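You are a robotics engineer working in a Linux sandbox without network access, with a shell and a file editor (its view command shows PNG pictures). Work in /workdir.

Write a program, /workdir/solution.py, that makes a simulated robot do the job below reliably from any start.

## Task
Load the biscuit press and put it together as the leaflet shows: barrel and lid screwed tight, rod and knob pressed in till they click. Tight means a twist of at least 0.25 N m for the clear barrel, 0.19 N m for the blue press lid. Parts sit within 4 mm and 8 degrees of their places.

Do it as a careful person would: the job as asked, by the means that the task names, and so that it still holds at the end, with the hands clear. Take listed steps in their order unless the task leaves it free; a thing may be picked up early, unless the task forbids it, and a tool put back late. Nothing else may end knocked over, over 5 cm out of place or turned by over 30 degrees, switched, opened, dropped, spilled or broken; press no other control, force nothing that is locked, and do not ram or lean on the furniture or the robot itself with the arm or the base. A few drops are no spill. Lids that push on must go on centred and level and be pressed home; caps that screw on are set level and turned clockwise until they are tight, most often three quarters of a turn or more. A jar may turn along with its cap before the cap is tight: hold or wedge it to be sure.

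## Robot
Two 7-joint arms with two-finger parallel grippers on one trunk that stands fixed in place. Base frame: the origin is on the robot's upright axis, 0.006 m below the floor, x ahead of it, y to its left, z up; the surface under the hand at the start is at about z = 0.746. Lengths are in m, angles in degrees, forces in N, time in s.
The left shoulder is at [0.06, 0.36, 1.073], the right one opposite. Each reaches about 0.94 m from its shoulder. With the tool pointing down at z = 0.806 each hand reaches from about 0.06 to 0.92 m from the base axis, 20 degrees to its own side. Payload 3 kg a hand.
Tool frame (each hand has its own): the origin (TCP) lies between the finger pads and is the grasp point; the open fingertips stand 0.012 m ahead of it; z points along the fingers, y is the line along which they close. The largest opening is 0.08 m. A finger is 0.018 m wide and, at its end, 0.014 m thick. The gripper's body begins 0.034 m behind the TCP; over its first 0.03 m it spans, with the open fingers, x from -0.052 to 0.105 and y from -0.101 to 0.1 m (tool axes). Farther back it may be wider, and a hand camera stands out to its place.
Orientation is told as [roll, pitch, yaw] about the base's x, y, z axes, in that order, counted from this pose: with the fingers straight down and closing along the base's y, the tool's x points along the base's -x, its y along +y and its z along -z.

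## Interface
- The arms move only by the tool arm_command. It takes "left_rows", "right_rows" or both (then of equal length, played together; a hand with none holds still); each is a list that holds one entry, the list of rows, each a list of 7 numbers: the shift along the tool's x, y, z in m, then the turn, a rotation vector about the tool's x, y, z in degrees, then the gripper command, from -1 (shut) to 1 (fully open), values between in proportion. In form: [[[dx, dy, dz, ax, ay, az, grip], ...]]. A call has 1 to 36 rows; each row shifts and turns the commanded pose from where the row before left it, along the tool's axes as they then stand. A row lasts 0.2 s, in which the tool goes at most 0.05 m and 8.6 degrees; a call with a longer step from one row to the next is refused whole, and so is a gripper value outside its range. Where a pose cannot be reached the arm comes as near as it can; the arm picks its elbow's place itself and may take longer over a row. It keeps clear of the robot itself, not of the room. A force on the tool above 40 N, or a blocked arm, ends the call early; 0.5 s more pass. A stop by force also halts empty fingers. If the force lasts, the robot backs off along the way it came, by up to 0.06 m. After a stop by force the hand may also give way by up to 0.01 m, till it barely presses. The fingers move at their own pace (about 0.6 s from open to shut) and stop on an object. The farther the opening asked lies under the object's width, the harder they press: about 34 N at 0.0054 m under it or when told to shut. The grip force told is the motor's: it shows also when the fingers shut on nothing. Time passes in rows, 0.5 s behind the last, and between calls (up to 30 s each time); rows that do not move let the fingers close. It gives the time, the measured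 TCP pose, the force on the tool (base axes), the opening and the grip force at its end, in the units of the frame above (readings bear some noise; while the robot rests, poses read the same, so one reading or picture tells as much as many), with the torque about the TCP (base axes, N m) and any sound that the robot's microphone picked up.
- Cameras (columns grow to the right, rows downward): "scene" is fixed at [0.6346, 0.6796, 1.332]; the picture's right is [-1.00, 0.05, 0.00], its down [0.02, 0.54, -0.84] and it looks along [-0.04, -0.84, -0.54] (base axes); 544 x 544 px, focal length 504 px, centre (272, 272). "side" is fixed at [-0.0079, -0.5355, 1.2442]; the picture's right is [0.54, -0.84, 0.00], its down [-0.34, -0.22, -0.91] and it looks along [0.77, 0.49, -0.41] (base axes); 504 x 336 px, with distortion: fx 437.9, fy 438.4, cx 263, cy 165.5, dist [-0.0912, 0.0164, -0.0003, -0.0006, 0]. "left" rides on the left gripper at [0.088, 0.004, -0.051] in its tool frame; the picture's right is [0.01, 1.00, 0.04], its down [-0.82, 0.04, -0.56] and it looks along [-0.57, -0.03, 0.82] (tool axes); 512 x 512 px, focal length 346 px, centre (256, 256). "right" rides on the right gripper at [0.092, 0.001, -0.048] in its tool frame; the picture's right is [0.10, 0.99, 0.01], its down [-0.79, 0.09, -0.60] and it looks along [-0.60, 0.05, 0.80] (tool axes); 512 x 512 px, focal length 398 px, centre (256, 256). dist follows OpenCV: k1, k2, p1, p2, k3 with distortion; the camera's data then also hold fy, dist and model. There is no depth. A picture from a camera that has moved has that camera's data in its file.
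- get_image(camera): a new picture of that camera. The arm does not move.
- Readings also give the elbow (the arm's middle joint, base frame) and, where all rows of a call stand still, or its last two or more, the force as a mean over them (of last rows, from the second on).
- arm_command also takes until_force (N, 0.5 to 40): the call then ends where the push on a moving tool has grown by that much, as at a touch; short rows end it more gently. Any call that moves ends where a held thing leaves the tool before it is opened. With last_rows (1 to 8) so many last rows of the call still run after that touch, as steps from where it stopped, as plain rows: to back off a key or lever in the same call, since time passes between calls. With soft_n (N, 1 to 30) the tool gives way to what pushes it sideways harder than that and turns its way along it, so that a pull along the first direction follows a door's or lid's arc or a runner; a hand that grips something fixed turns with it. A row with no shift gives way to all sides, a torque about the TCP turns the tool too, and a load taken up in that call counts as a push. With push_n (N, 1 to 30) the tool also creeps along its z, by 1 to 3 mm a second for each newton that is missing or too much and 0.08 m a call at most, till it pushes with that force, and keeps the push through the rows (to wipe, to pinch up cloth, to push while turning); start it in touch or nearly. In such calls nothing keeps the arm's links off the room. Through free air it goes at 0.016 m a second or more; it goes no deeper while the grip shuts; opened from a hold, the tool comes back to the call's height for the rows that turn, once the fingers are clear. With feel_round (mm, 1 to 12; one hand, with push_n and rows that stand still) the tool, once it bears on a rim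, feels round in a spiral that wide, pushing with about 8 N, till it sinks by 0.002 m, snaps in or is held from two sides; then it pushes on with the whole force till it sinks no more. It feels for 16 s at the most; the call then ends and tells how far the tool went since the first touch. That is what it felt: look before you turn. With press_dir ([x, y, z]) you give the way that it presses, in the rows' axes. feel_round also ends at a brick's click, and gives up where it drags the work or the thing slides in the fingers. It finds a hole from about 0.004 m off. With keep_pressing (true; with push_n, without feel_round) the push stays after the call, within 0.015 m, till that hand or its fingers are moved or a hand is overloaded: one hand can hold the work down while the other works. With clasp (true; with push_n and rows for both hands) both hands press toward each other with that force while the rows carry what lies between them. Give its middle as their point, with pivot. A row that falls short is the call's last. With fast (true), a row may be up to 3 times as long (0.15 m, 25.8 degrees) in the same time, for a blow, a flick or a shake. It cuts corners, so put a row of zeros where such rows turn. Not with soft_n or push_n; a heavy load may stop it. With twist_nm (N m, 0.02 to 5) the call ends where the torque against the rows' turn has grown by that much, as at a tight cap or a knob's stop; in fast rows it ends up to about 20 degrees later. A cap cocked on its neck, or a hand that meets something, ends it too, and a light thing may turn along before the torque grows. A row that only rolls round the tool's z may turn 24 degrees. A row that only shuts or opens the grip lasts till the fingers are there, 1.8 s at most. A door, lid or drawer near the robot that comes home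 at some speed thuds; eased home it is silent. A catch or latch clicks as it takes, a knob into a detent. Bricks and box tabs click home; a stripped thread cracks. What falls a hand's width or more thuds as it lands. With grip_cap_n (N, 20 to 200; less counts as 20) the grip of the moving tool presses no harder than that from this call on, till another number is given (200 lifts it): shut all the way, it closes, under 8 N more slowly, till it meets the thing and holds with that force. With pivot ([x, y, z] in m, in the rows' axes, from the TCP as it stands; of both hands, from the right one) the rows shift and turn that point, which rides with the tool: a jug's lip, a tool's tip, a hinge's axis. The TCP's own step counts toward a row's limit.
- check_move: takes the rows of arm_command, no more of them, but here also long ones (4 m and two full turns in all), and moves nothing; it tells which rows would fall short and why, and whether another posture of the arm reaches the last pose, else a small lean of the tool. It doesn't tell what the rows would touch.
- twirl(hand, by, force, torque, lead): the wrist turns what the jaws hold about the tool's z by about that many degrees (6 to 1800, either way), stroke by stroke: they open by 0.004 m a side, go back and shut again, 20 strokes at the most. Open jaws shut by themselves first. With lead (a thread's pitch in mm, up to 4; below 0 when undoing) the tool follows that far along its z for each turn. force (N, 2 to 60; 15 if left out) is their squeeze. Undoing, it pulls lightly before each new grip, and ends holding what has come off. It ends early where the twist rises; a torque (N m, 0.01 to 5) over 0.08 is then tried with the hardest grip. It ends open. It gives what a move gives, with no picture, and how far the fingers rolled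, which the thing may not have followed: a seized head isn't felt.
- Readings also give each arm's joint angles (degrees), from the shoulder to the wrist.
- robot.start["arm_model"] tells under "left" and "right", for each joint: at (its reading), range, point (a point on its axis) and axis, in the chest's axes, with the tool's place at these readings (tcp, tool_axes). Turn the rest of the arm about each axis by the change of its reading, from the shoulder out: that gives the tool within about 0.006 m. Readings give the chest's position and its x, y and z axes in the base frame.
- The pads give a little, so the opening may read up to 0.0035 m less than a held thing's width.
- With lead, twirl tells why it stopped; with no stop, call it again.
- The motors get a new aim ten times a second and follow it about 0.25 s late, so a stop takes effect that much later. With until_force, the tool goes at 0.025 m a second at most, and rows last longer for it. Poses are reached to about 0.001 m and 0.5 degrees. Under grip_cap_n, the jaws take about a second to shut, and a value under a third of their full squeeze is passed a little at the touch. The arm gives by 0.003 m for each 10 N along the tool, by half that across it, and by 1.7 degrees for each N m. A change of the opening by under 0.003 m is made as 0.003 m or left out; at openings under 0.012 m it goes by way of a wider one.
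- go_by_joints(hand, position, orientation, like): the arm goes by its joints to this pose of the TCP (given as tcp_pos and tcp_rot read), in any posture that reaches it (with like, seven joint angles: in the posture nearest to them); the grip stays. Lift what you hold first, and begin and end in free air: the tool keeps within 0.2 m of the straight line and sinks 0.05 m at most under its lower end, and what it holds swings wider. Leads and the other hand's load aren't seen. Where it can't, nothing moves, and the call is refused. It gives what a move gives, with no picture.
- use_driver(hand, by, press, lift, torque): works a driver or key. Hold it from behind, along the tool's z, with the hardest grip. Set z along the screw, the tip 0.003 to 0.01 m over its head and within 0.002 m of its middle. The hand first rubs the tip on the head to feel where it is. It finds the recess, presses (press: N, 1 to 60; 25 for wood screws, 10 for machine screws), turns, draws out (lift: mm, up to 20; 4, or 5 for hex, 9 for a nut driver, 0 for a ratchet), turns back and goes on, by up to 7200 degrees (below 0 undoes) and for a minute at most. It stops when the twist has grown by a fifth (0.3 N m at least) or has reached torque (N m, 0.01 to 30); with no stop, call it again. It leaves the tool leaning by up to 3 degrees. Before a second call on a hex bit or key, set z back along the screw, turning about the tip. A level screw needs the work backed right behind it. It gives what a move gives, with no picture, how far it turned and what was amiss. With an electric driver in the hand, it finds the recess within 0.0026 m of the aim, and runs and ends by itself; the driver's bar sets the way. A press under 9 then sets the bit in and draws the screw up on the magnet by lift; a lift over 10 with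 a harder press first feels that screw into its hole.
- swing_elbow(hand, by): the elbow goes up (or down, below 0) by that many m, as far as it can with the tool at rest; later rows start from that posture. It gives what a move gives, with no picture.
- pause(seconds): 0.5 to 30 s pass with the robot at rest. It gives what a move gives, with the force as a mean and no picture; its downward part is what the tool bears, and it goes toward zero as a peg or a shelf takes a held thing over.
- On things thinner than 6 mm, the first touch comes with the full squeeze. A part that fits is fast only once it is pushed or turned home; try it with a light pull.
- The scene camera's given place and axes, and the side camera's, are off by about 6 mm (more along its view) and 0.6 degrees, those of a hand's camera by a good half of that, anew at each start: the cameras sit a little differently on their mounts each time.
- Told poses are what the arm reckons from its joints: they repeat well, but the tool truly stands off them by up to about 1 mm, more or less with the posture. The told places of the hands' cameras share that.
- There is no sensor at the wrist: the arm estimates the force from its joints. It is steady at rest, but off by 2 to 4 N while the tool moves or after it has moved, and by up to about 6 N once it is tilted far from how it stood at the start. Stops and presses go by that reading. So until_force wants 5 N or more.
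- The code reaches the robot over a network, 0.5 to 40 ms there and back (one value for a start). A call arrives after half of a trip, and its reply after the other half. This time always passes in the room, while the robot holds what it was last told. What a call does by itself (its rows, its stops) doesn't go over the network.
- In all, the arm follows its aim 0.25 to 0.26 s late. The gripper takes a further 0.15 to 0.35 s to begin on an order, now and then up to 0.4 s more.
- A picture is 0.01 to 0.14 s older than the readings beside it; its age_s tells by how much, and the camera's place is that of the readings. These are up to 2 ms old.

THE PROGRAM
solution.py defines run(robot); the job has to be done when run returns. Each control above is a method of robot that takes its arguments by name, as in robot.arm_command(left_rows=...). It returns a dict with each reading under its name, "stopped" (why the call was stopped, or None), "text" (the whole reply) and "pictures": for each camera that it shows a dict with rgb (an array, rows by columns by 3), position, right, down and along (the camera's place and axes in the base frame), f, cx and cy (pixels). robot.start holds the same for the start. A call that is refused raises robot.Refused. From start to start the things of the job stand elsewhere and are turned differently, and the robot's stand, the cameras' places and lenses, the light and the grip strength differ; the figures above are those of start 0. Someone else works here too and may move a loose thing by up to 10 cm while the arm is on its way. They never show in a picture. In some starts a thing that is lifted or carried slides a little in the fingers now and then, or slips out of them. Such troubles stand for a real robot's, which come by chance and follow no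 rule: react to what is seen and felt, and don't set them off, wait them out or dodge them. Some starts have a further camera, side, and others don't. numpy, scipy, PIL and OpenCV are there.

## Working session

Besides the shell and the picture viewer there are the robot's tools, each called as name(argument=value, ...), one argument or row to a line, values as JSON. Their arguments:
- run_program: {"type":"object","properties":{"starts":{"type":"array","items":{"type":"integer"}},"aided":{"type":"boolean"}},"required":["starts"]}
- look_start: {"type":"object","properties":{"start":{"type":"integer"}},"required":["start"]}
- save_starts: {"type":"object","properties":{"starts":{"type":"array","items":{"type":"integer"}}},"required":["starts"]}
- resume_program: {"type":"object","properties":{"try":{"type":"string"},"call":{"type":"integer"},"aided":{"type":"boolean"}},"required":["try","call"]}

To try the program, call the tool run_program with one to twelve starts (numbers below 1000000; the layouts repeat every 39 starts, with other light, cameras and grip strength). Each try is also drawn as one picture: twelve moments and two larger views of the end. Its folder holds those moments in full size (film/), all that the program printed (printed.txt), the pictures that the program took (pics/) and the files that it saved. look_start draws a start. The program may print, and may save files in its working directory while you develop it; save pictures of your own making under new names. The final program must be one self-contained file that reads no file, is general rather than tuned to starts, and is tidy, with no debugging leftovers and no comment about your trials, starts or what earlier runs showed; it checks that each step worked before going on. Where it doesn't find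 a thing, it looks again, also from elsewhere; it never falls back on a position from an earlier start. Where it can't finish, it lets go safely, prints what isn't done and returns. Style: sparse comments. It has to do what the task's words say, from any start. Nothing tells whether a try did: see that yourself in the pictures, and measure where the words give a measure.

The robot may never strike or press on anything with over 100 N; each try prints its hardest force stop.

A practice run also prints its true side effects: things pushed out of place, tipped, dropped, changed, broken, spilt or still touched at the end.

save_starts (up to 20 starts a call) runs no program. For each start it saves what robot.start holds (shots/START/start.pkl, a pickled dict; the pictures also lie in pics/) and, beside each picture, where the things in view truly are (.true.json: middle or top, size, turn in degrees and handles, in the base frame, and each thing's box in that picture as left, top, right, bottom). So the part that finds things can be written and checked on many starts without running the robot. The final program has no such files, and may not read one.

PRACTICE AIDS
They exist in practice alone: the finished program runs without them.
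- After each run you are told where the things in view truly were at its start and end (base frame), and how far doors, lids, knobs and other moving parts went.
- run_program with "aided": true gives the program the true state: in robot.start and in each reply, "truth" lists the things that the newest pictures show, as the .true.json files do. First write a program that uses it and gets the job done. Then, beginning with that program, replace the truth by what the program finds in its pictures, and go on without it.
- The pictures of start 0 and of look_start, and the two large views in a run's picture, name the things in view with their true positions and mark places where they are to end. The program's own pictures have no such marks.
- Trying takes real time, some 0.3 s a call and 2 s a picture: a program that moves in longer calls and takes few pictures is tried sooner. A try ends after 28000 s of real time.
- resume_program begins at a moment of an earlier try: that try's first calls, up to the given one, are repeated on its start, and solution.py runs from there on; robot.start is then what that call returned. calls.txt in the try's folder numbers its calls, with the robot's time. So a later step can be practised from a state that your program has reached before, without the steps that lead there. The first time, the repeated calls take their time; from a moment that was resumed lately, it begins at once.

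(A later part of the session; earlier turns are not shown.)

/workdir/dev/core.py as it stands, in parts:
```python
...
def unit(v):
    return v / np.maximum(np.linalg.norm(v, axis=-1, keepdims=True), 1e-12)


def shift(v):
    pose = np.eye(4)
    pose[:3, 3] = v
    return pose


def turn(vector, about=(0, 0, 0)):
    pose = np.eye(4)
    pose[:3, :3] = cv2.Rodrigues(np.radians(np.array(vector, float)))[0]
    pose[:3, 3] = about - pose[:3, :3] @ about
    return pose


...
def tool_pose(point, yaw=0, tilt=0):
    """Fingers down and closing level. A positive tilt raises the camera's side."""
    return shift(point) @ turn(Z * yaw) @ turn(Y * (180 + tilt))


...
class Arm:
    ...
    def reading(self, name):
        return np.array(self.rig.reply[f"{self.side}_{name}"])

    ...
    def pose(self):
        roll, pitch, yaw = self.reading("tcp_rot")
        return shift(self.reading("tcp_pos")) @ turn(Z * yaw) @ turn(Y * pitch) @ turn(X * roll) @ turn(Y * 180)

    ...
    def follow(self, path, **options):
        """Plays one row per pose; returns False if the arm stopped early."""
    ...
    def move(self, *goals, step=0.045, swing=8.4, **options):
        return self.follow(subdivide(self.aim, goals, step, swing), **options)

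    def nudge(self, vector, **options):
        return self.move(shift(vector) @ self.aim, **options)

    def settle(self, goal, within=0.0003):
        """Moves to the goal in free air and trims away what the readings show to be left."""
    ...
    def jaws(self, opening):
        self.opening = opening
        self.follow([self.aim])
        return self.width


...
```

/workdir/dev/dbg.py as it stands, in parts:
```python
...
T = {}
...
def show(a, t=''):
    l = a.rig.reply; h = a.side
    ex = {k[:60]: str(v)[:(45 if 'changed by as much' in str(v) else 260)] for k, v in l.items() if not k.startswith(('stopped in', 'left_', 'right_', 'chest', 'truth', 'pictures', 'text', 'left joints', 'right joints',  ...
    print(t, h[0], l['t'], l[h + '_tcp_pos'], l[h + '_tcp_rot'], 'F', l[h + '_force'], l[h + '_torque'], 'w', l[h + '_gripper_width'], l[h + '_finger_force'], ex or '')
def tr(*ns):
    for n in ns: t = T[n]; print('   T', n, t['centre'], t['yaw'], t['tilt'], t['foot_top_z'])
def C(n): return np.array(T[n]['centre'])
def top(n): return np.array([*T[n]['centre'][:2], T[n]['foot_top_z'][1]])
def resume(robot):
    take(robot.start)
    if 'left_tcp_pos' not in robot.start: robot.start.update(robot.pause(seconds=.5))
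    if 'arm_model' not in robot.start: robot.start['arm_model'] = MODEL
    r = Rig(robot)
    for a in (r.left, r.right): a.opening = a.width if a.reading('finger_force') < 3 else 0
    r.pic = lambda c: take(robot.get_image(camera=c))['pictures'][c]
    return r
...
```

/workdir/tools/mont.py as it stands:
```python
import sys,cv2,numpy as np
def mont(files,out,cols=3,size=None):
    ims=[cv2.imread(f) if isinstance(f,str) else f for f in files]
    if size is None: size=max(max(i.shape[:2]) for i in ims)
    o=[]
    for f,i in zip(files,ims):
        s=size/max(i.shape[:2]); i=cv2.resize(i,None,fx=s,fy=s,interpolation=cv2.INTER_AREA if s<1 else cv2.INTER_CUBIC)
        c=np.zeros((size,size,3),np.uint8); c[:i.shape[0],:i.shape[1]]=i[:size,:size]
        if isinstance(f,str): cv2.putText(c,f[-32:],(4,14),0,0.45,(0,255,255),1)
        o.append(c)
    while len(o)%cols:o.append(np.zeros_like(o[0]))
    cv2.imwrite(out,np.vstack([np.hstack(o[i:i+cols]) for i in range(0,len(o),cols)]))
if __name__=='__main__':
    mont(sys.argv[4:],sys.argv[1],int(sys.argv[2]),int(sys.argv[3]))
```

```bash
cd /workdir && grep "288.6" runs/022_start16/calls.txt; cat dev/core.py dev/dbg.py > solution.py; cat >> solution.py <<'EOF'
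def run(robot):
    r=resume(robot); L,R=r.left,r.right; zt=.738; k=1.01; r.pic('scene')
    A=np.array([.5042,-.0331,zt])
    def lid(p,yaw): return tool_pose(p-Z*.008,yaw,40)@shift(-Z*.0035)
    def side(h,yaw=-90,tilt=88): return tool_pose(A+Z*h,yaw,tilt)@shift(-Z*.0035)
    def swing(by,dz=0,st=8,**k):
        n=int(np.ceil(abs(by)/st)); return R.follow([shift(Z*dz*i/n)@turn(Z*by*i/n,A)@R.aim for i in range(1,n+1)],**k)
    R.aim=R.pose; R.nudge(Z*.006); swing(-75)
    g=side(.07,90); L.move(g@shift([.1,0,-.12]),g@shift([0,0,-.06])); L.jaws(.08); show(L); r.pic('left'); L.move(g,step=.005,until_force=8); show(L); L.jaws(0); show(L); print(L.reading('joint angles'))
    R.nudge(-Z*.012,step=.001,until_force=5); show(R)
    for i in range(9):
        ok=swing(-120,-.001 if i else -.004,twist_nm=.7); show(R); show(L); h=R.pose[2,3]; r.pic('right'); tr('lid','barrel'); print(R.reading('joint angles'))
        if not ok: break
        R.jaws(.07); swing(120); R.move(shift(Z*(h-R.aim[2,3]))@R.aim); R.jaws(0)
    for i in range(10):
        swing(-2); show(R); show(L); r.pic('right'); print(T['lid']['yaw'],T['barrel']['yaw'])
    R.jaws(.08); L.jaws(.08); R.move(R.aim@shift(-Z*.03)); R.nudge(-unit(R.aim[:3,2]*[1,1,0])*.06+Z*.02); R.nudge(Z*.1); L.move(g@shift([0,0,-.06]),g@shift([.1,0,-.12])); r.pic('left'); tr('lid','rod','foot')
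EOF
```

```text
214 288.6 s arm_command
215 288.6 s get_image
```

resume_program(
  try="022_start16",
  call=215,
  aided=true,
)

```text
start 16: the program ran to its end; ended at 398 s after 80 calls; force stops 0; side effects: none; picture: runs/023_start16/film.png
truly, at the start (base frame, m): press foot middle [0.724, 0.113, 0.751], turned -169.0 degrees; star disc middle [0.715, 0.332, 0.771], turned 99.0 degrees; chilled dough log middle [0.577, 0.252, 0.779], turned 159.0 degrees; white piston middle [0.751, -0.004, 0.753], turned 1.0 degrees; red dosing collar middle [0.818, 0.127, 0.748], turned 150.0 degrees; black cross handle middle [0.611, -0.076, 0.746], turned 46.0 degrees; clear barrel middle [0.62, 0.064, 0.763], turned 179.0 degrees; piston rod middle [0.71, 0.259, 0.789], turned 79.0 degrees; blue press lid middle [0.625, -0.228, 0.752], turned -152.0 degrees; blue end knob middle [0.846, 0.197, 0.748], turned 145.0 degrees; parts holder middle [0.711, 0.299, 0.754], turned -92.0 degrees; biscuit chimney middle [0.73, 0.545, 0.757], turned -101.0 degrees
truly, at the end (base frame, m): press foot middle [0.492, -0.031, 0.751], turned 70.0 degrees; star disc middle [0.491, -0.031, 0.752], turned -3.0 degrees; chilled dough log middle [0.49, -0.031, 0.794], turned -112.0 degrees; white piston middle [0.491, -0.031, 0.849], turned -1.0 degrees; red dosing collar middle [0.818, 0.127, 0.748], turned 150.0 degrees; black cross handle middle [0.611, -0.076, 0.746], turned 46.0 degrees; clear barrel middle [0.492, -0.031, 0.804], turned 166.0 degrees; piston rod middle [0.491, -0.031, 0.893], turned 83.0 degrees; blue press lid middle [0.492, -0.031, 0.858], turned 110.0 degrees; blue end knob middle [0.846, 0.197, 0.748], turned 145.0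 degrees; parts holder middle [0.711, 0.299, 0.754], turned -92.0 degrees
[0.754, 0.855]
[ 54.7  25.5 -28.6 123.5  68.9  57.5  42.8]
 r 384.2 [0.5041, -0.0338, 0.8599] [-0.4, 40.1, -67.4] F [1.1, 0.2, 2.5] [-0.16, -0.06, 0.02] w 0.058 39.9 
 l 384.2 [0.504, -0.0305, 0.8079] [-0.8, 88.2, 87.8] F [-0.5, -3.2, -1.8] [-0.29, 0.03, -0.16] w 0.0469 40.0 
106.0 158.0
 r 384.9 [0.5041, -0.034, 0.8599] [-0.3, 40.1, -69.2] F [0.4, 0.7, 1.8] [-0.29, -0.24, 0.42] w 0.058 40.2 
 l 384.9 [0.504, -0.0306, 0.8079] [-2.9, 88.3, 85.2] F [1.0, -2.8, -1.4] [-0.26, -0.05, -0.39] w 0.0469 39.7 
105.0 158.0
 r 385.7 [0.5039, -0.034, 0.8599] [-0.3, 40.1, -71.0] F [2.3, 0.0, 1.9] [-0.18, 0.0, 0.5] w 0.058 39.2 
 l 385.7 [0.5038, -0.0306, 0.8079] [-3.6, 88.2, 84.5] F [0.5, -2.3, -1.6] [-0.32, -0.09, -0.4] w 0.0469 40.7 
103.0 158.0
 r 386.5 [0.5037, -0.034, 0.8599] [-0.4, 40.0, -72.7] F [2.8, 0.2, 2.4] [-0.27, 0.0, 0.81] w 0.058 40.4 
 l 386.5 [0.5037, -0.0307, 0.8079] [-2.9, 88.3, 84.7] F [1.4, -3.3, -0.4] [-0.23, -0.17, -0.81] w 0.0469 40.0 
101.0 157.0
 r 387.2 [0.5036, -0.034, 0.8598] [-0.5, 40.0, -73.9] F [0.8, 0.3, 2.7] [-0.29, 0.01, 1.2] w 0.058 40.0 
 l 387.2 [0.5035, -0.0307, 0.8079] [1.1, 88.3, 87.8] F [1.4, -3.4, -0.9] [-0.22, -0.02, -1.22] w 0.0469 40.2 
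100.0 156.0
 r 388.0 [0.5034, -0.034, 0.8601] [-0.5, 40.0, -75.8] F [2.6, 0.3, 2.4] [-0.18, 0.0, 1.37] w 0.058 39.7 
 l 388.0 [0.5035, -0.0306, 0.8078] [-3.0, 88.2, 83.6] F [0.4, -3.5, -0.7] [-0.2, -0.09, -1.24] w 0.0472 39.8 
98.0 154.0
 r 388.8 [0.5039, -0.0347, 0.8599] [-0.4, 40.0, -78.1] F [0.3, -1.6, 2.1] [-0.21, -0.1, 1.36] w 0.0582 39.8 
 l 388.8 [0.5038, -0.0303, 0.8078] [-0.7, 88.2, 86.0] F [0.7, -2.6, -2.2] [-0.42, 0.03, -1.22] w 0.047 39.7 
98.0 154.0
 r 389.6 [0.5033, -0.0341, 0.86] [-0.4, 39.8, -79.1] F [2.0, -2.0, 2.0] [-0.29, 0.02, 1.54] w 0.0582 40.2 
 l 389.6 [0.503, -0.0296, 0.8077] [-0.7, 88.3, 85.6] F [0.1, -1.3, -2.1] [-0.44, -0.02, -1.37] w 0.047 40.4 
97.0 153.0
 r 390.3 [0.5036, -0.0347, 0.86] [-0.3, 39.9, -82.0] F [3.3, -2.0, 0.7] [-0.14, 0.09, 1.16] w 0.0582 40.3 
 l 390.3 [0.5037, -0.0286, 0.8079] [-3.5, 88.4, 83.6] F [1.1, 0.4, -1.6] [-0.43, -0.08, -1.02] w 0.0473 39.7 
94.0 150.0
 r 391.1 [0.5036, -0.0354, 0.8601] [-0.3, 40.0, -84.0] F [3.1, -3.0, 1.4] [-0.2, 0.2, 1.37] w 0.0582 39.7 
 l 391.1 [0.5037, -0.0283, 0.8079] [-3.9, 88.3, 83.0] F [1.1, 1.3, -1.6] [-0.42, -0.06, -1.01] w 0.0475 39.9 
92.0 148.0
   T lid [0.492, -0.031, 0.858] 110.0 0 [0.845, 0.871]
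   T rod [0.491, -0.031, 0.893] 83.0 0 [0.847, 0.94]
   T foot [0.492, -0.031, 0.751] 70.0 0 [0.738, 0.764]
```

```bash
cd /workdir; d=$(ls -d runs/* | tail -1); head -n -22 $d/printed.txt | cut -c1-250
```

```text
 l 297.5 [0.5042, 0.0299, 0.8104] [5.9, 88.2, 96.2] F [0.0, -0.5, -2.3] [-0.39, -0.01, 0.04] w 0.0795 0.1 
 l 300.5 [0.5052, -0.0295, 0.8078] [6.8, 88.2, 97.0] F [-0.9, -3.0, -3.0] [-0.5, 0.05, 0.13] w 0.0795 0.1 
 l 302.1 [0.5051, -0.0297, 0.8079] [4.2, 88.1, 94.5] F [-0.4, -2.7, -2.2] [-0.54, 0.01, 0.09] w 0.0466 39.6 
[  6.6  45.2  17.3 120.1 105.4  71.8  11.9]
 r 303.8 [0.506, -0.034, 0.8744] [-0.5, 40.2, -30.5] F [0.4, -1.4, 2.5] [-0.06, -0.08, -0.11] w 0.058 40.5 {'stopped': 'stopped in row 6 (right hand): the force on t'}
 r 307.5 [0.5024, -0.0353, 0.8706] [-0.6, 40.2, -150.0] F [3.2, -0.8, 1.6] [0.04, 0.04, 0.3] w 0.058 39.6 
 l 307.5 [0.5046, -0.0297, 0.8079] [8.9, 88.3, 99.0] F [-1.4, -4.0, -1.4] [-0.48, -0.11, -0.06] w 0.0466 39.4 
   T lid [0.504, -0.034, 0.864] 148.0 0 [0.851, 0.878]
   T barrel [0.505, -0.034, 0.804] 168.0 0 [0.754, 0.855]
[ 70.5  23.3 -29.7 123.7 162.9   3.7  34.2]
 r 318.0 [0.5026, -0.0348, 0.8691] [-0.8, 40.3, -150.8] F [3.3, 0.3, 1.8] [0.36, 0.03, 0.14] w 0.058 40.7 
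 l 318.0 [0.5043, -0.0299, 0.8078] [3.9, 88.5, 94.1] F [-4.5, -2.3, -1.3] [-0.77, -0.06, 0.13] w 0.0466 39.3 
   T lid [0.504, -0.034, 0.863] 28.0 0 [0.85, 0.877]
   T barrel [0.504, -0.034, 0.804] 168.0 0 [0.754, 0.855]
[ 72.1  24.  -31.1 123.7 162.4   3.9  36. ]
 r 329.0 [0.5026, -0.035, 0.868] [-0.3, 40.3, -150.5] F [5.8, -0.4, 2.6] [-0.15, 0.21, 0.18] w 0.058 39.8 
 l 329.0 [0.5041, -0.03, 0.8079] [1.2, 88.3, 91.3] F [-4.0, -4.4, -1.6] [-0.34, -0.15, -0.04] w 0.0465 39.6 
   T lid [0.504, -0.034, 0.862] -93.0 0 [0.849, 0.876]
   T barrel [0.504, -0.034, 0.804] 167.0 0 [0.754, 0.855]
[ 74.   24.7 -32.7 123.8 161.5   4.   37.6]
 r 340.4 [0.5027, -0.0349, 0.8662] [-0.5, 40.2, -150.8] F [2.0, 1.3, 4.6] [-0.11, 0.02, 0.0] w 0.0578 39.8 
 l 340.4 [0.5034, -0.0302, 0.8079] [6.2, 88.3, 96.3] F [-7.2, -1.8, 0.0] [-0.76, -0.04, 0.18] w 0.0465 38.5 
   T lid [0.503, -0.034, 0.861] 145.0 0 [0.848, 0.874]
   T barrel [0.503, -0.034, 0.804] 167.0 0 [0.754, 0.855]
[ 74.8  25.1 -33.3 123.9 160.2   4.4  39.6]
 r 351.2 [0.5026, -0.0352, 0.8645] [-0.6, 40.2, -150.5] F [6.0, 0.5, 0.4] [-0.02, -0.07, 0.11] w 0.058 40.2 
 l 351.2 [0.5036, -0.0303, 0.8077] [2.9, 88.3, 92.9] F [-4.6, -1.1, -1.4] [-0.26, -0.18, 0.12] w 0.0465 39.3 
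   T lid [0.503, -0.034, 0.86] 25.0 0 [0.847, 0.873]
   T barrel [0.503, -0.034, 0.804] 167.0 0 [0.754, 0.855]
[ 75.8  25.6 -34.  124.2 158.5   4.9  41.8]
 r 362.5 [0.5028, -0.0352, 0.8634] [-0.4, 40.3, -150.6] F [6.2, 0.7, 2.4] [-0.3, -0.27, 0.08] w 0.058 40.0 
 l 362.5 [0.5034, -0.0303, 0.8077] [3.8, 88.3, 93.9] F [-4.2, -2.0, -1.0] [-0.28, -0.15, 0.12] w 0.0465 38.8 
   T lid [0.504, -0.034, 0.859] -96.0 0 [0.846, 0.872]
   T barrel [0.504, -0.034, 0.804] 167.0 0 [0.754, 0.855]
[ 77.7  26.3 -35.6 124.4 157.1   5.4  44.2]
 r 373.8 [0.5029, -0.035, 0.8614] [-0.6, 40.3, -150.7] F [5.1, -1.5, 1.7] [-0.08, 0.0, 0.11] w 0.058 40.4 
 l 373.8 [0.5032, -0.0304, 0.8081] [-0.3, 88.4, 89.7] F [-4.8, -1.0, 0.0] [-0.31, -0.27, -0.02] w 0.0465 38.9 
   T lid [0.503, -0.035, 0.858] 144.0 0 [0.845, 0.871]
   T barrel [0.503, -0.035, 0.804] 167.0 0 [0.754, 0.855]
[ 79.3  27.  -36.9 124.7 155.3   6.1  47. ]
 r 383.4 [0.5031, -0.0335, 0.8598] [-0.3, 40.1, -66.4] F [-0.4, -0.7, 1.9] [-0.07, -0.06, -0.16] w 0.058 39.9 {'stopped': 'stopped in row 6 (right hand): the torque grew by the amount asked; the commanded pose is now the measured one'}
 l 383.4 [0.503, -0.03, 0.808] [-2.6, 88.2, 86.9] F [-0.8, -1.8, -1.5] [-0.17, -0.03, 0.28] w 0.0469 39.8 {'stopped': 'stopped in row 6 (right hand): the torque grew by the amount asked; the commanded pose is now the measured one'}
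   T lid [0.503, -0.033, 0.858] 107.0 0 [0.845, 0.871]
   T barrel [0.503, -0.033, 0.804] 159.0 0 [0.754, 0.855]
[ 54.7  25.5 -28.6 123.5  68.9  57.5  42.8]
 r 384.2 [0.5041, -0.0338, 0.8599] [-0.4, 40.1, -67.4] F [1.1, 0.2, 2.5] [-0.16, -0.06, 0.02] w 0.058 39.9 
 l 384.2 [0.504, -0.0305, 0.8079] [-0.8, 88.2, 87.8] F [-0.5, -3.2, -1.8] [-0.29, 0.03, -0.16] w 0.0469 40.0 
106.0 158.0
 r 384.9 [0.5041, -0.034, 0.8599] [-0.3, 40.1, -69.2] F [0.4, 0.7, 1.8] [-0.29, -0.24, 0.42] w 0.058 40.2 
 l 384.9 [0.504, -0.0306, 0.8079] [-2.9, 88.3, 85.2] F [1.0, -2.8, -1.4] [-0.26, -0.05, -0.39] w 0.0469 39.7 
105.0 158.0
 r 385.7 [0.5039, -0.034, 0.8599] [-0.3, 40.1, -71.0] F [2.3, 0.0, 1.9] [-0.18, 0.0, 0.5] w 0.058 39.2 
 l 385.7 [0.5038, -0.0306, 0.8079] [-3.6, 88.2, 84.5] F [0.5, -2.3, -1.6] [-0.32, -0.09, -0.4] w 0.0469 40.7 
103.0 158.0
 r 386.5 [0.5037, -0.034, 0.8599] [-0.4, 40.0, -72.7] F [2.8, 0.2, 2.4] [-0.27, 0.0, 0.81] w 0.058 40.4 
 l 386.5 [0.5037, -0.0307, 0.8079] [-2.9, 88.3, 84.7] F [1.4, -3.3, -0.4] [-0.23, -0.17, -0.81] w 0.0469 40.0 
```

```bash
cd /workdir; tail -9 runs/023_start16/calls.txt; cat dev/core.py dev/dbg.py > solution.py; cat >> solution.py <<'EOF'
def run(robot):
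    r=resume(robot); L,R=r.left,r.right; zt=.738; k=1.01; r.pic('scene')
    A=np.array([.5042,-.0331,zt])
    def side(h,yaw=-90,tilt=88): return tool_pose(A+Z*h,yaw,tilt)@shift(-Z*.0035)
    g=side(.07,90)
    def st(t): show(R,t); show(L); r.pic('scene'); r.pic('left'); tr('lid','foot')
    R.jaws(.08); st('Ro'); L.jaws(.08); st('Lo'); R.move(R.aim@shift(-Z*.03)); st('a'); R.nudge(-unit(R.aim[:3,2]*[1,1,0])*.06+Z*.02); st('b'); R.nudge(Z*.1); st('c'); L.move(g@shift([0,0,-.06]),g@shift([.1,0,-.12])); st('d')
EOF
```

```text
287 391.1 s arm_command
288 391.1 s get_image
289 392.2 s arm_command
290 393.4 s arm_command
291 394.1 s arm_command
292 395.0 s arm_command
293 396.2 s arm_command
294 397.7 s arm_command
295 397.7 s get_image
```

resume_program(
  try="023_start16",
  call=287,
  aided=true,
)

```text
start 16: the program ran to its end; ended at 398 s after 19 calls; force stops 0; side effects: none; picture: runs/024_start16/film.png
truly, at the start (base frame, m): press foot middle [0.724, 0.113, 0.751], turned -169.0 degrees; star disc middle [0.715, 0.332, 0.771], turned 99.0 degrees; chilled dough log middle [0.577, 0.252, 0.779], turned 159.0 degrees; white piston middle [0.751, -0.004, 0.753], turned 1.0 degrees; red dosing collar middle [0.818, 0.127, 0.748], turned 150.0 degrees; black cross handle middle [0.611, -0.076, 0.746], turned 46.0 degrees; clear barrel middle [0.62, 0.064, 0.763], turned 179.0 degrees; piston rod middle [0.71, 0.259, 0.789], turned 79.0 degrees; blue press lid middle [0.625, -0.228, 0.752], turned -152.0 degrees; blue end knob middle [0.846, 0.197, 0.748], turned 145.0 degrees; parts holder middle [0.711, 0.299, 0.754], turned -92.0 degrees; biscuit chimney middle [0.73, 0.545, 0.757], turned -101.0 degrees
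truly, at the end (base frame, m): press foot middle [0.492, -0.033, 0.751], turned 71.0 degrees; star disc middle [0.491, -0.033, 0.752], turned -2.0 degrees; chilled dough log middle [0.49, -0.032, 0.794], turned -109.0 degrees; white piston middle [0.491, -0.032, 0.849], turned 1.0 degrees; red dosing collar middle [0.818, 0.127, 0.748], turned 150.0 degrees; black cross handle middle [0.611, -0.076, 0.746], turned 46.0 degrees; clear barrel middle [0.492, -0.033, 0.804], turned 167.0 degrees; piston rod middle [0.491, -0.032, 0.893], turned 85.0 degrees; blue press lid middle [0.492, -0.033, 0.858], turned 111.0 degrees; blue end knob middle [0.846, 0.197, 0.748], turned 145.0 degrees; parts holder middle [0.711, 0.299, 0.754], turned -92.0 degrees
Ro r 392.2 [0.5039, -0.034, 0.86] [-0.3, 39.9, -85.6] F [1.0, 0.2, 1.2] [-0.14, 0.03, 0.24] w 0.0799 0.0 
 l 392.2 [0.5038, -0.0293, 0.8078] [-2.0, 88.3, 86.9] F [1.7, -1.0, -0.5] [-0.3, -0.05, 0.01] w 0.0475 40.5 
   T lid [0.504, -0.035, 0.858] 94.0 0 [0.845, 0.871]
   T foot [0.504, -0.035, 0.751] 54.0 0 [0.738, 0.764]
Lo r 393.5 [0.5036, -0.0341, 0.8602] [-0.4, 40.0, -85.6] F [-0.2, -0.6, 0.9] [-0.09, 0.11, 0.18] w 0.0799 0.1 
 l 393.5 [0.5034, -0.0295, 0.8077] [-2.3, 88.3, 86.6] F [0.0, -2.2, -2.5] [-0.45, -0.04, 0.1] w 0.0799 0.0 
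   T lid [0.492, -0.03, 0.858] 106.0 0 [0.845, 0.871]
   T foot [0.491, -0.03, 0.751] 66.0 0 [0.738, 0.764]
a r 394.3 [0.5054, -0.0529, 0.883] [-0.3, 40.0, -85.6] F [0.6, 1.3, 0.8] [-0.27, 0.01, 0.11] w 0.0799 0.0 
 l 394.3 [0.5036, -0.0292, 0.8078] [-2.6, 88.3, 86.3] F [0.3, -1.8, -2.3] [-0.43, -0.05, 0.03] w 0.0799 0.0 
   T lid [0.492, -0.033, 0.858] 111.0 0 [0.845, 0.871]
   T foot [0.492, -0.033, 0.751] 71.0 0 [0.738, 0.764]
b r 395.3 [0.5095, -0.1126, 0.9029] [-0.3, 40.1, -85.5] F [0.8, 1.5, 2.2] [-0.29, 0.02, 0.14] w 0.0799 0.1 
 l 395.3 [0.5036, -0.0297, 0.8078] [-2.6, 88.3, 86.2] F [1.1, -2.6, -1.8] [-0.38, -0.03, -0.07] w 0.0799 0.0 
   T lid [0.492, -0.033, 0.858] 111.0 0 [0.845, 0.871]
   T foot [0.492, -0.033, 0.751] 71.0 0 [0.738, 0.764]
c r 396.5 [0.5108, -0.1134, 1.0025] [-0.2, 40.0, -85.6] F [0.8, 1.2, 0.0] [-0.06, 0.06, 0.09] w 0.0799 0.0 
 l 396.5 [0.5037, -0.0298, 0.8077] [-2.2, 88.3, 86.6] F [0.2, -2.3, -1.3] [-0.33, -0.05, 0.05] w 0.0799 0.1 
   T lid [0.492, -0.033, 0.858] 111.0 0 [0.845, 0.871]
   T foot [0.492, -0.033, 0.751] 71.0 0 [0.738, 0.764]
d r 398.1 [0.5108, -0.1136, 1.0022] [-0.3, 40.1, -85.6] F [1.6, 0.4, 0.7] [-0.21, -0.02, 0.22] w 0.0799 0.1 
 l 398.1 [0.5009, 0.0851, 0.9117] [2.1, 87.7, 93.9] F [-0.4, -2.3, -3.8] [-0.58, -0.15, 0.01] w 0.0799 0.1 
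   T lid [0.492, -0.033, 0.858] 111.0 0 [0.845, 0.871]
   T foot [0.492, -0.033, 0.751] 71.0 0 [0.738, 0.764]
```

```bash
cd /workdir
tail -1 runs/024_start16/calls.txt; cat dev/core.py dev/dbg.py > solution.py; cat >> solution.py <<'EOF'
def run(robot):
    r=resume(robot); L,R=r.left,r.right; zt=.738; k=1.01; r.pic('scene')
    R.move(tool_pose([.4,-.4,1.05],-45)); L.nudge(Z*.1); L.move(tool_pose([.5,.15,1.0],-20)); r.pic('scene')
    def pick(n,dz,y,w=.05):
        c=top(n); L.move(tool_pose([*c[:2],.98],y[0],0) if n=='handle' else tool_pose([.7,.1,.98],y[0])); L.move(tool_pose(c+Z*.06,y[0])); L.jaws(w); r.pic('left'); L.settle(tool_pose(c+Z*dz,y[0]))
        if y[0]!=y[1]: L.jaws(0); L.jaws(w); L.settle(tool_pose(c+Z*dz,y[1]))
        L.jaws(0); show(L); r.pic('left'); L.nudge(Z*.05); L.move(tool_pose([.65,0,.99],y[1]))
    def put(n,dz,h,deep,yaw,offs):
        for o in offs:
            L.move(tool_pose(top('rod')+Z*(.02+h+dz),yaw)); r.pic('left'); t=top('rod')
            L.settle(tool_pose(t+Z*(.003+h+dz)+X*o,yaw)); r.pic('left'); print('off',o,C(n)-t)
            L.nudge(-Z*(.003+deep),step=.002,until_force=5); show(L); r.pic('left'); tr(n,'rod')
            if o: L.move(tool_pose(t+Z*(.005+h+dz),yaw),step=.005)
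        L.jaws(.04); L.nudge(Z*.07); r.pic('left'); tr(n,'rod')
    pick('collar',.003,(-100,-10)); put('collar',.003,.018,.052,-10,(.004,.003,.002,0))
    y=T['handle']['yaw']; pick('handle',-.002,(y,y)); put('handle',-.002,.016,.028,0,(.003,.002,.0012,0))
    pick('knob',-.002,(-100,-10)); put('knob',-.002,.019,.009,-90,(.003,.002,.0012,0))
    t=top('rod'); L.jaws(0)
    g=tool_pose(t-Z*.038*k,-90,90)@shift(-Z*.006)
    R.move(g@shift([.05,0,-.12]),g@shift([0,0,-.06])); R.jaws(.04); r.pic('right')
    R.settle(g); show(R); r.pic('right'); R.jaws(0); show(R); r.pic('right'); tr('rod','handle','collar')
    L.move(tool_pose(t+Z*.028,-90)); show(L)
    L.nudge(-Z*.035,step=.001,until_force=28); show(L); show(R); r.pic('right'); r.pic('scene'); tr('rod','knob','dough')
    L.move(tool_pose(t+Z*.09,-90)); R.jaws(.04); R.move(g@shift([0,0,-.1])); r.pic('right'); R.move(g@shift([.02,0,-.2])); r.pic('right'); tr(*'foot disc barrel dough piston rod lid collar handle knob'.split())
EOF
```

```text
306 398.1 s get_image
```

resume_program(
  try="024_start16",
  call=306,
  aided=true,
)

```text
start 16: the program ran to its end; ended at 581 s after 208 calls; force stops 0; side effects: none; picture: runs/025_start16/film.png
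truly, at the start (base frame, m): press foot middle [0.724, 0.113, 0.751], turned -169.0 degrees; star disc middle [0.715, 0.332, 0.771], turned 99.0 degrees; chilled dough log middle [0.577, 0.252, 0.779], turned 159.0 degrees; white piston middle [0.751, -0.004, 0.753], turned 1.0 degrees; red dosing collar middle [0.818, 0.127, 0.748], turned 150.0 degrees; black cross handle middle [0.611, -0.076, 0.746], turned 46.0 degrees; clear barrel middle [0.62, 0.064, 0.763], turned 179.0 degrees; piston rod middle [0.71, 0.259, 0.789], turned 79.0 degrees; blue press lid middle [0.625, -0.228, 0.752], turned -152.0 degrees; blue end knob middle [0.846, 0.197, 0.748], turned 145.0 degrees; parts holder middle [0.711, 0.299, 0.754], turned -92.0 degrees; biscuit chimney middle [0.73, 0.545, 0.757], turned -101.0 degrees
truly, at the end (base frame, m): press foot middle [0.492, -0.032, 0.751], turned 71.0 degrees; star disc middle [0.491, -0.033, 0.752], turned -2.0 degrees; chilled dough log middle [0.49, -0.032, 0.794], turned -109.0 degrees; white piston middle [0.492, -0.033, 0.849], turned 1.0 degrees; red dosing collar middle [0.492, -0.033, 0.88], turned 168.0 degrees; black cross handle middle [0.611, -0.076, 0.746], turned 46.0 degrees; clear barrel middle [0.492, -0.032, 0.804], turned 167.0 degrees; piston rod middle [0.492, -0.033, 0.893], turned 85.0 degrees; blue press lid middle [0.492, -0.032, 0.858], turned 111.0 degrees; blue end knob middle [0.492, -0.033, 0.94], turned 66.0 degrees
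ops so far': '5'}
   T knob [0.493, -0.033, 0.949] 66.0 0 [0.939, 0.958]
   T rod [0.492, -0.033, 0.893] 85.0 0 [0.847, 0.94]
off 0 [0.    0.001 0.011]
 l 558.4 [0.492, -0.0331, 0.9497] [0.0, 0.0, -89.7] F [-1.7, -2.6, 2.8] [0.11, -0.1, 0.08] w 0.0232 39.5 {'hardest press of base, trunk or arm so far': '41 N', 'stops so far': '5'}
   T knob [0.492, -0.032, 0.941] 66.0 0 [0.931, 0.951]
   T rod [0.492, -0.032, 0.893] 85.0 0 [0.847, 0.94]
   T knob [0.492, -0.033, 0.941] 67.0 0 [0.931, 0.951]
   T rod [0.492, -0.033, 0.893] 85.0 0 [0.847, 0.94]
 r 569.8 [0.4922, -0.0392, 0.9016] [76.4, 90.0, -13.3] F [0.5, -0.2, 0.4] [-0.13, -0.31, 0.26] w 0.04 0.0 {'hardest press of base, trunk or arm so far': '41 N', 'stops so far': '5'}
 r 571.0 [0.492, -0.0392, 0.9015] [44.2, 90.0, -46.0] F [0.9, -0.4, 0.3] [-0.15, -0.25, 0.29] w 0.0111 39.8 {'hardest press of base, trunk or arm so far': '41 N', 'stops so far': '5'}
   T rod [0.492, -0.033, 0.893] 85.0 0 [0.847, 0.94]
   T handle [0.611, -0.076, 0.746] 46.0 0 [0.738, 0.755]
   T collar [0.492, -0.033, 0.88] 168.0 0 [0.871, 0.889]
 l 572.0 [0.4918, -0.0329, 0.9682] [0.0, 0.0, -89.7] F [-1.2, -0.1, -1.4] [-0.08, -0.08, 0.06] w 0.0 29.2 {'hardest press of base, trunk or arm so far': '41 N', 'stops so far': '5'}
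 l 576.5 [0.492, -0.033, 0.9615] [0.0, 0.1, -89.8] F [-0.7, -1.2, 2.4] [-0.09, 0.02, 0.1] w 0.0 29.7 {'stopped': 'stopped in row 20 (left hand): the force on t', 'heard': 'snap', 'hardest press of base, trunk or arm so far': '41 N', 'stops so far': '5'}
 r 576.5 [0.492, -0.0394, 0.9013] [-123.3, 90.0, 146.5] F [0.0, -1.3, 0.8] [-0.15, -0.28, 0.27] w 0.0111 40.0 {'stopped': 'stopped in row 20 (left hand): the force on t', 'heard': 'snap', 'hardest press of base, trunk or arm so far': '41 N', 'stops so far': '5'}
   T rod [0.492, -0.033, 0.893] 85.0 0 [0.847, 0.94]
   T knob [0.492, -0.033, 0.94] 66.0 0 [0.93, 0.949]
   T dough [0.49, -0.032, 0.794] -109.0 0 [0.754, 0.835]
   T foot [0.492, -0.032, 0.751] 71.0 0 [0.738, 0.764]
   T disc [0.491, -0.033, 0.752] -2.0 0 [0.751, 0.754]
   T barrel [0.492, -0.032, 0.804] 167.0 0 [0.754, 0.855]
   T dough [0.49, -0.032, 0.794] -109.0 0 [0.754, 0.835]
   T piston [0.492, -0.033, 0.849] 1.0 0 [0.835, 0.863]
   T rod [0.492, -0.033, 0.893] 85.0 0 [0.847, 0.94]
   T lid [0.492, -0.032, 0.858] 111.0 0 [0.845, 0.871]
   T collar [0.492, -0.033, 0.88] 168.0 0 [0.871, 0.889]
   T handle [0.611, -0.076, 0.746] 46.0 0 [0.738, 0.755]
   T knob [0.492, -0.033, 0.94] 66.0 0 [0.93, 0.949]
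```

```bash
cd /workdir; d=$(ls -d runs/* | tail -1); head -n -30 $d/printed.txt | cut -c1-190
```

```text
 l 423.1 [0.8186, 0.1267, 0.7598] [-0.1, -0.1, -10.0] F [-0.1, -0.7, -1.2] [-0.07, 0.09, 0.05] w 0.023 39.9 
off 0.004 [0.002 0.    0.012]
 l 435.0 [0.4942, -0.0326, 0.935] [0.4, 0.0, -10.0] F [0.3, -1.3, -0.1] [0.06, 0.17, -0.01] w 0.023 39.9 {'stopped': 'stopped in row 17 (left hand): the force on t'}
   T collar [0.493, -0.032, 0.923] 151.0 0 [0.914, 0.932]
   T rod [0.491, -0.032, 0.893] 85.0 0 [0.847, 0.94]
off 0.003 [0.002 0.    0.012]
 l 442.5 [0.4942, -0.0318, 0.9351] [-0.2, 0.3, -10.0] F [-1.6, -0.2, -0.2] [-0.09, -0.02, 0.08] w 0.023 40.3 {'stopped': 'stopped in row 17 (left hand): the force on t'}
   T collar [0.493, -0.032, 0.923] 151.0 0 [0.913, 0.932]
   T rod [0.491, -0.032, 0.893] 85.0 0 [0.847, 0.94]
off 0.002 [0.001 0.    0.011]
 l 452.6 [0.4933, -0.0323, 0.935] [-0.1, -0.1, -10.0] F [-1.2, -1.2, 0.0] [-0.04, 0.01, 0.09] w 0.023 40.0 {'stopped': 'stopped in row 16 (left hand): the force on t'}
   T collar [0.492, -0.032, 0.923] 151.0 0 [0.914, 0.932]
   T rod [0.491, -0.032, 0.893] 85.0 0 [0.847, 0.94]
off 0 [-0.001  0.001  0.011]
 l 463.2 [0.4919, -0.0325, 0.9343] [0.2, 0.1, -10.0] F [-1.1, -2.4, -3.0] [0.12, 0.0, 0.05] w 0.023 40.2 {'stopped': 'stopped in row 18 (left hand): the force on t'}
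   T collar [0.491, -0.032, 0.922] 151.0 0 [0.913, 0.931]
   T rod [0.491, -0.032, 0.893] 85.0 0 [0.847, 0.94]
   T collar [0.491, -0.032, 0.88] 168.0 0 [0.871, 0.889]
   T rod [0.491, -0.032, 0.893] 85.0 0 [0.847, 0.94]
 l 476.1 [0.6189, -0.0827, 0.7722] [-2.8, 0.1, 46.2] F [-0.6, -2.3, -1.4] [0.1, 0.0, 0.02] w 0.0 19.9 {'the left forearm leant on something, up to 6 N': '', 'hardest press of base, trunk or 
off 0.003 [ 0.119 -0.043 -0.194]
 l 485.7 [0.4959, -0.0331, 0.9523] [-0.2, -0.1, -0.2] F [-1.0, 0.3, 0.4] [-0.06, -0.12, 0.05] w 0.0 20.1 {'stopped': 'stopped in row 6 (left hand): the force on th', 'hardest press of base, 
   T handle [0.611, -0.076, 0.746] 46.0 0 [0.738, 0.755]
   T rod [0.492, -0.033, 0.893] 85.0 0 [0.847, 0.94]
off 0.002 [ 0.119 -0.043 -0.194]
 l 493.0 [0.4951, -0.0329, 0.9523] [0.0, 0.2, 0.1] F [-1.2, -1.1, -0.9] [-0.02, 0.04, 0.07] w 0.0 20.2 {'stopped': 'stopped in row 6 (left hand): the force on th', 'hardest press of base, tr
   T handle [0.611, -0.076, 0.746] 46.0 0 [0.738, 0.755]
   T rod [0.492, -0.033, 0.893] 85.0 0 [0.847, 0.94]
off 0.0012 [ 0.119 -0.043 -0.194]
 l 499.8 [0.4932, -0.0331, 0.9523] [0.0, -0.3, 0.1] F [-1.1, -1.1, 1.4] [0.0, -0.05, 0.01] w 0.0 20.0 {'stopped': 'stopped in row 4 (left hand): the force on th', 'hardest press of base, tru
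   T handle [0.611, -0.076, 0.746] 46.0 0 [0.738, 0.755]
   T rod [0.492, -0.033, 0.893] 85.0 0 [0.847, 0.94]
off 0 [ 0.119 -0.043 -0.194]
 l 506.8 [0.4927, -0.0334, 0.9521] [0.0, 0.2, 0.1] F [-1.0, -2.0, 0.8] [0.12, 0.05, 0.1] w 0.0 19.8 {'stopped': 'stopped in row 5 (left hand): the force on th', 'hardest press of base, trunk
   T handle [0.611, -0.076, 0.746] 46.0 0 [0.738, 0.755]
   T rod [0.492, -0.033, 0.893] 85.0 0 [0.847, 0.94]
   T handle [0.611, -0.076, 0.746] 46.0 0 [0.738, 0.755]
   T rod [0.492, -0.033, 0.893] 85.0 0 [0.847, 0.94]
 l 530.3 [0.8433, 0.1975, 0.757] [0.0, -0.3, -10.3] F [-1.3, 0.3, -3.1] [-0.13, -0.05, -0.09] w 0.0232 39.9 {'hardest press of base, trunk or arm so far': '41 N', 'stops so far': '5'}
off 0.003 [0.003 0.001 0.011]
 l 541.2 [0.4954, -0.0339, 0.9587] [0.3, 0.2, -90.2] F [-0.1, -0.4, 0.5] [-0.06, 0.0, 0.01] w 0.0232 40.2 {'stopped': 'stopped in row 4 (left hand): the force on th', 'hardest press of base,
   T knob [0.495, -0.033, 0.95] 66.0 1 [0.94, 0.959]
   T rod [0.492, -0.033, 0.893] 85.0 0 [0.847, 0.94]
off 0.002 [0.002 0.001 0.012]
 l 547.8 [0.494, -0.0334, 0.9587] [0.3, 0.2, -90.2] F [-2.1, -0.3, -0.4] [-0.03, -0.2, 0.04] w 0.0232 39.7 {'stopped': 'stopped in row 4 (left hand): the force on th', 'hardest press of base
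   T knob [0.494, -0.032, 0.95] 66.0 1 [0.94, 0.959]
   T rod [0.492, -0.033, 0.893] 85.0 0 [0.847, 0.94]
off 0.0012 [0.001 0.001 0.011]
```

```bash
cd /workdir; d=$(ls -d runs/* | tail -1); tail -n 31 $d/printed.txt | head -4 | cut -c1-190; grep "476.1" $d/printed.txt; ls $d/pics/*.png | wc -l;  python3 tools/mont.py /tmp/m.png 5 380 $(ls $d/pics/*t.png | sed -n '1,5p;12,15p;31,35p;42,51p' | head -25)
```

```text
off 0.0012 [0.001 0.001 0.011]
 l 554.3 [0.493, -0.0338, 0.9577] [0.1, -0.1, -90.2] F [-0.9, 0.1, -1.5] [-0.17, 0.08, -0.11] w 0.0232 40.1 {'stopped': 'stopped in row 3 (left hand): the force on th', 'hardest press of bas
   T knob [0.493, -0.033, 0.949] 66.0 0 [0.939, 0.958]
   T rod [0.492, -0.033, 0.893] 85.0 0 [0.847, 0.94]
 l 476.1 [0.6189, -0.0827, 0.7722] [-2.8, 0.1, 46.2] F [-0.6, -2.3, -1.4] [0.1, 0.0, 0.02] w 0.0 19.9 {'the left forearm leant on something, up to 6 N': '', 'hardest press of base, trunk or arm so far': '41 N', 'stops so far': '5'}
55
```

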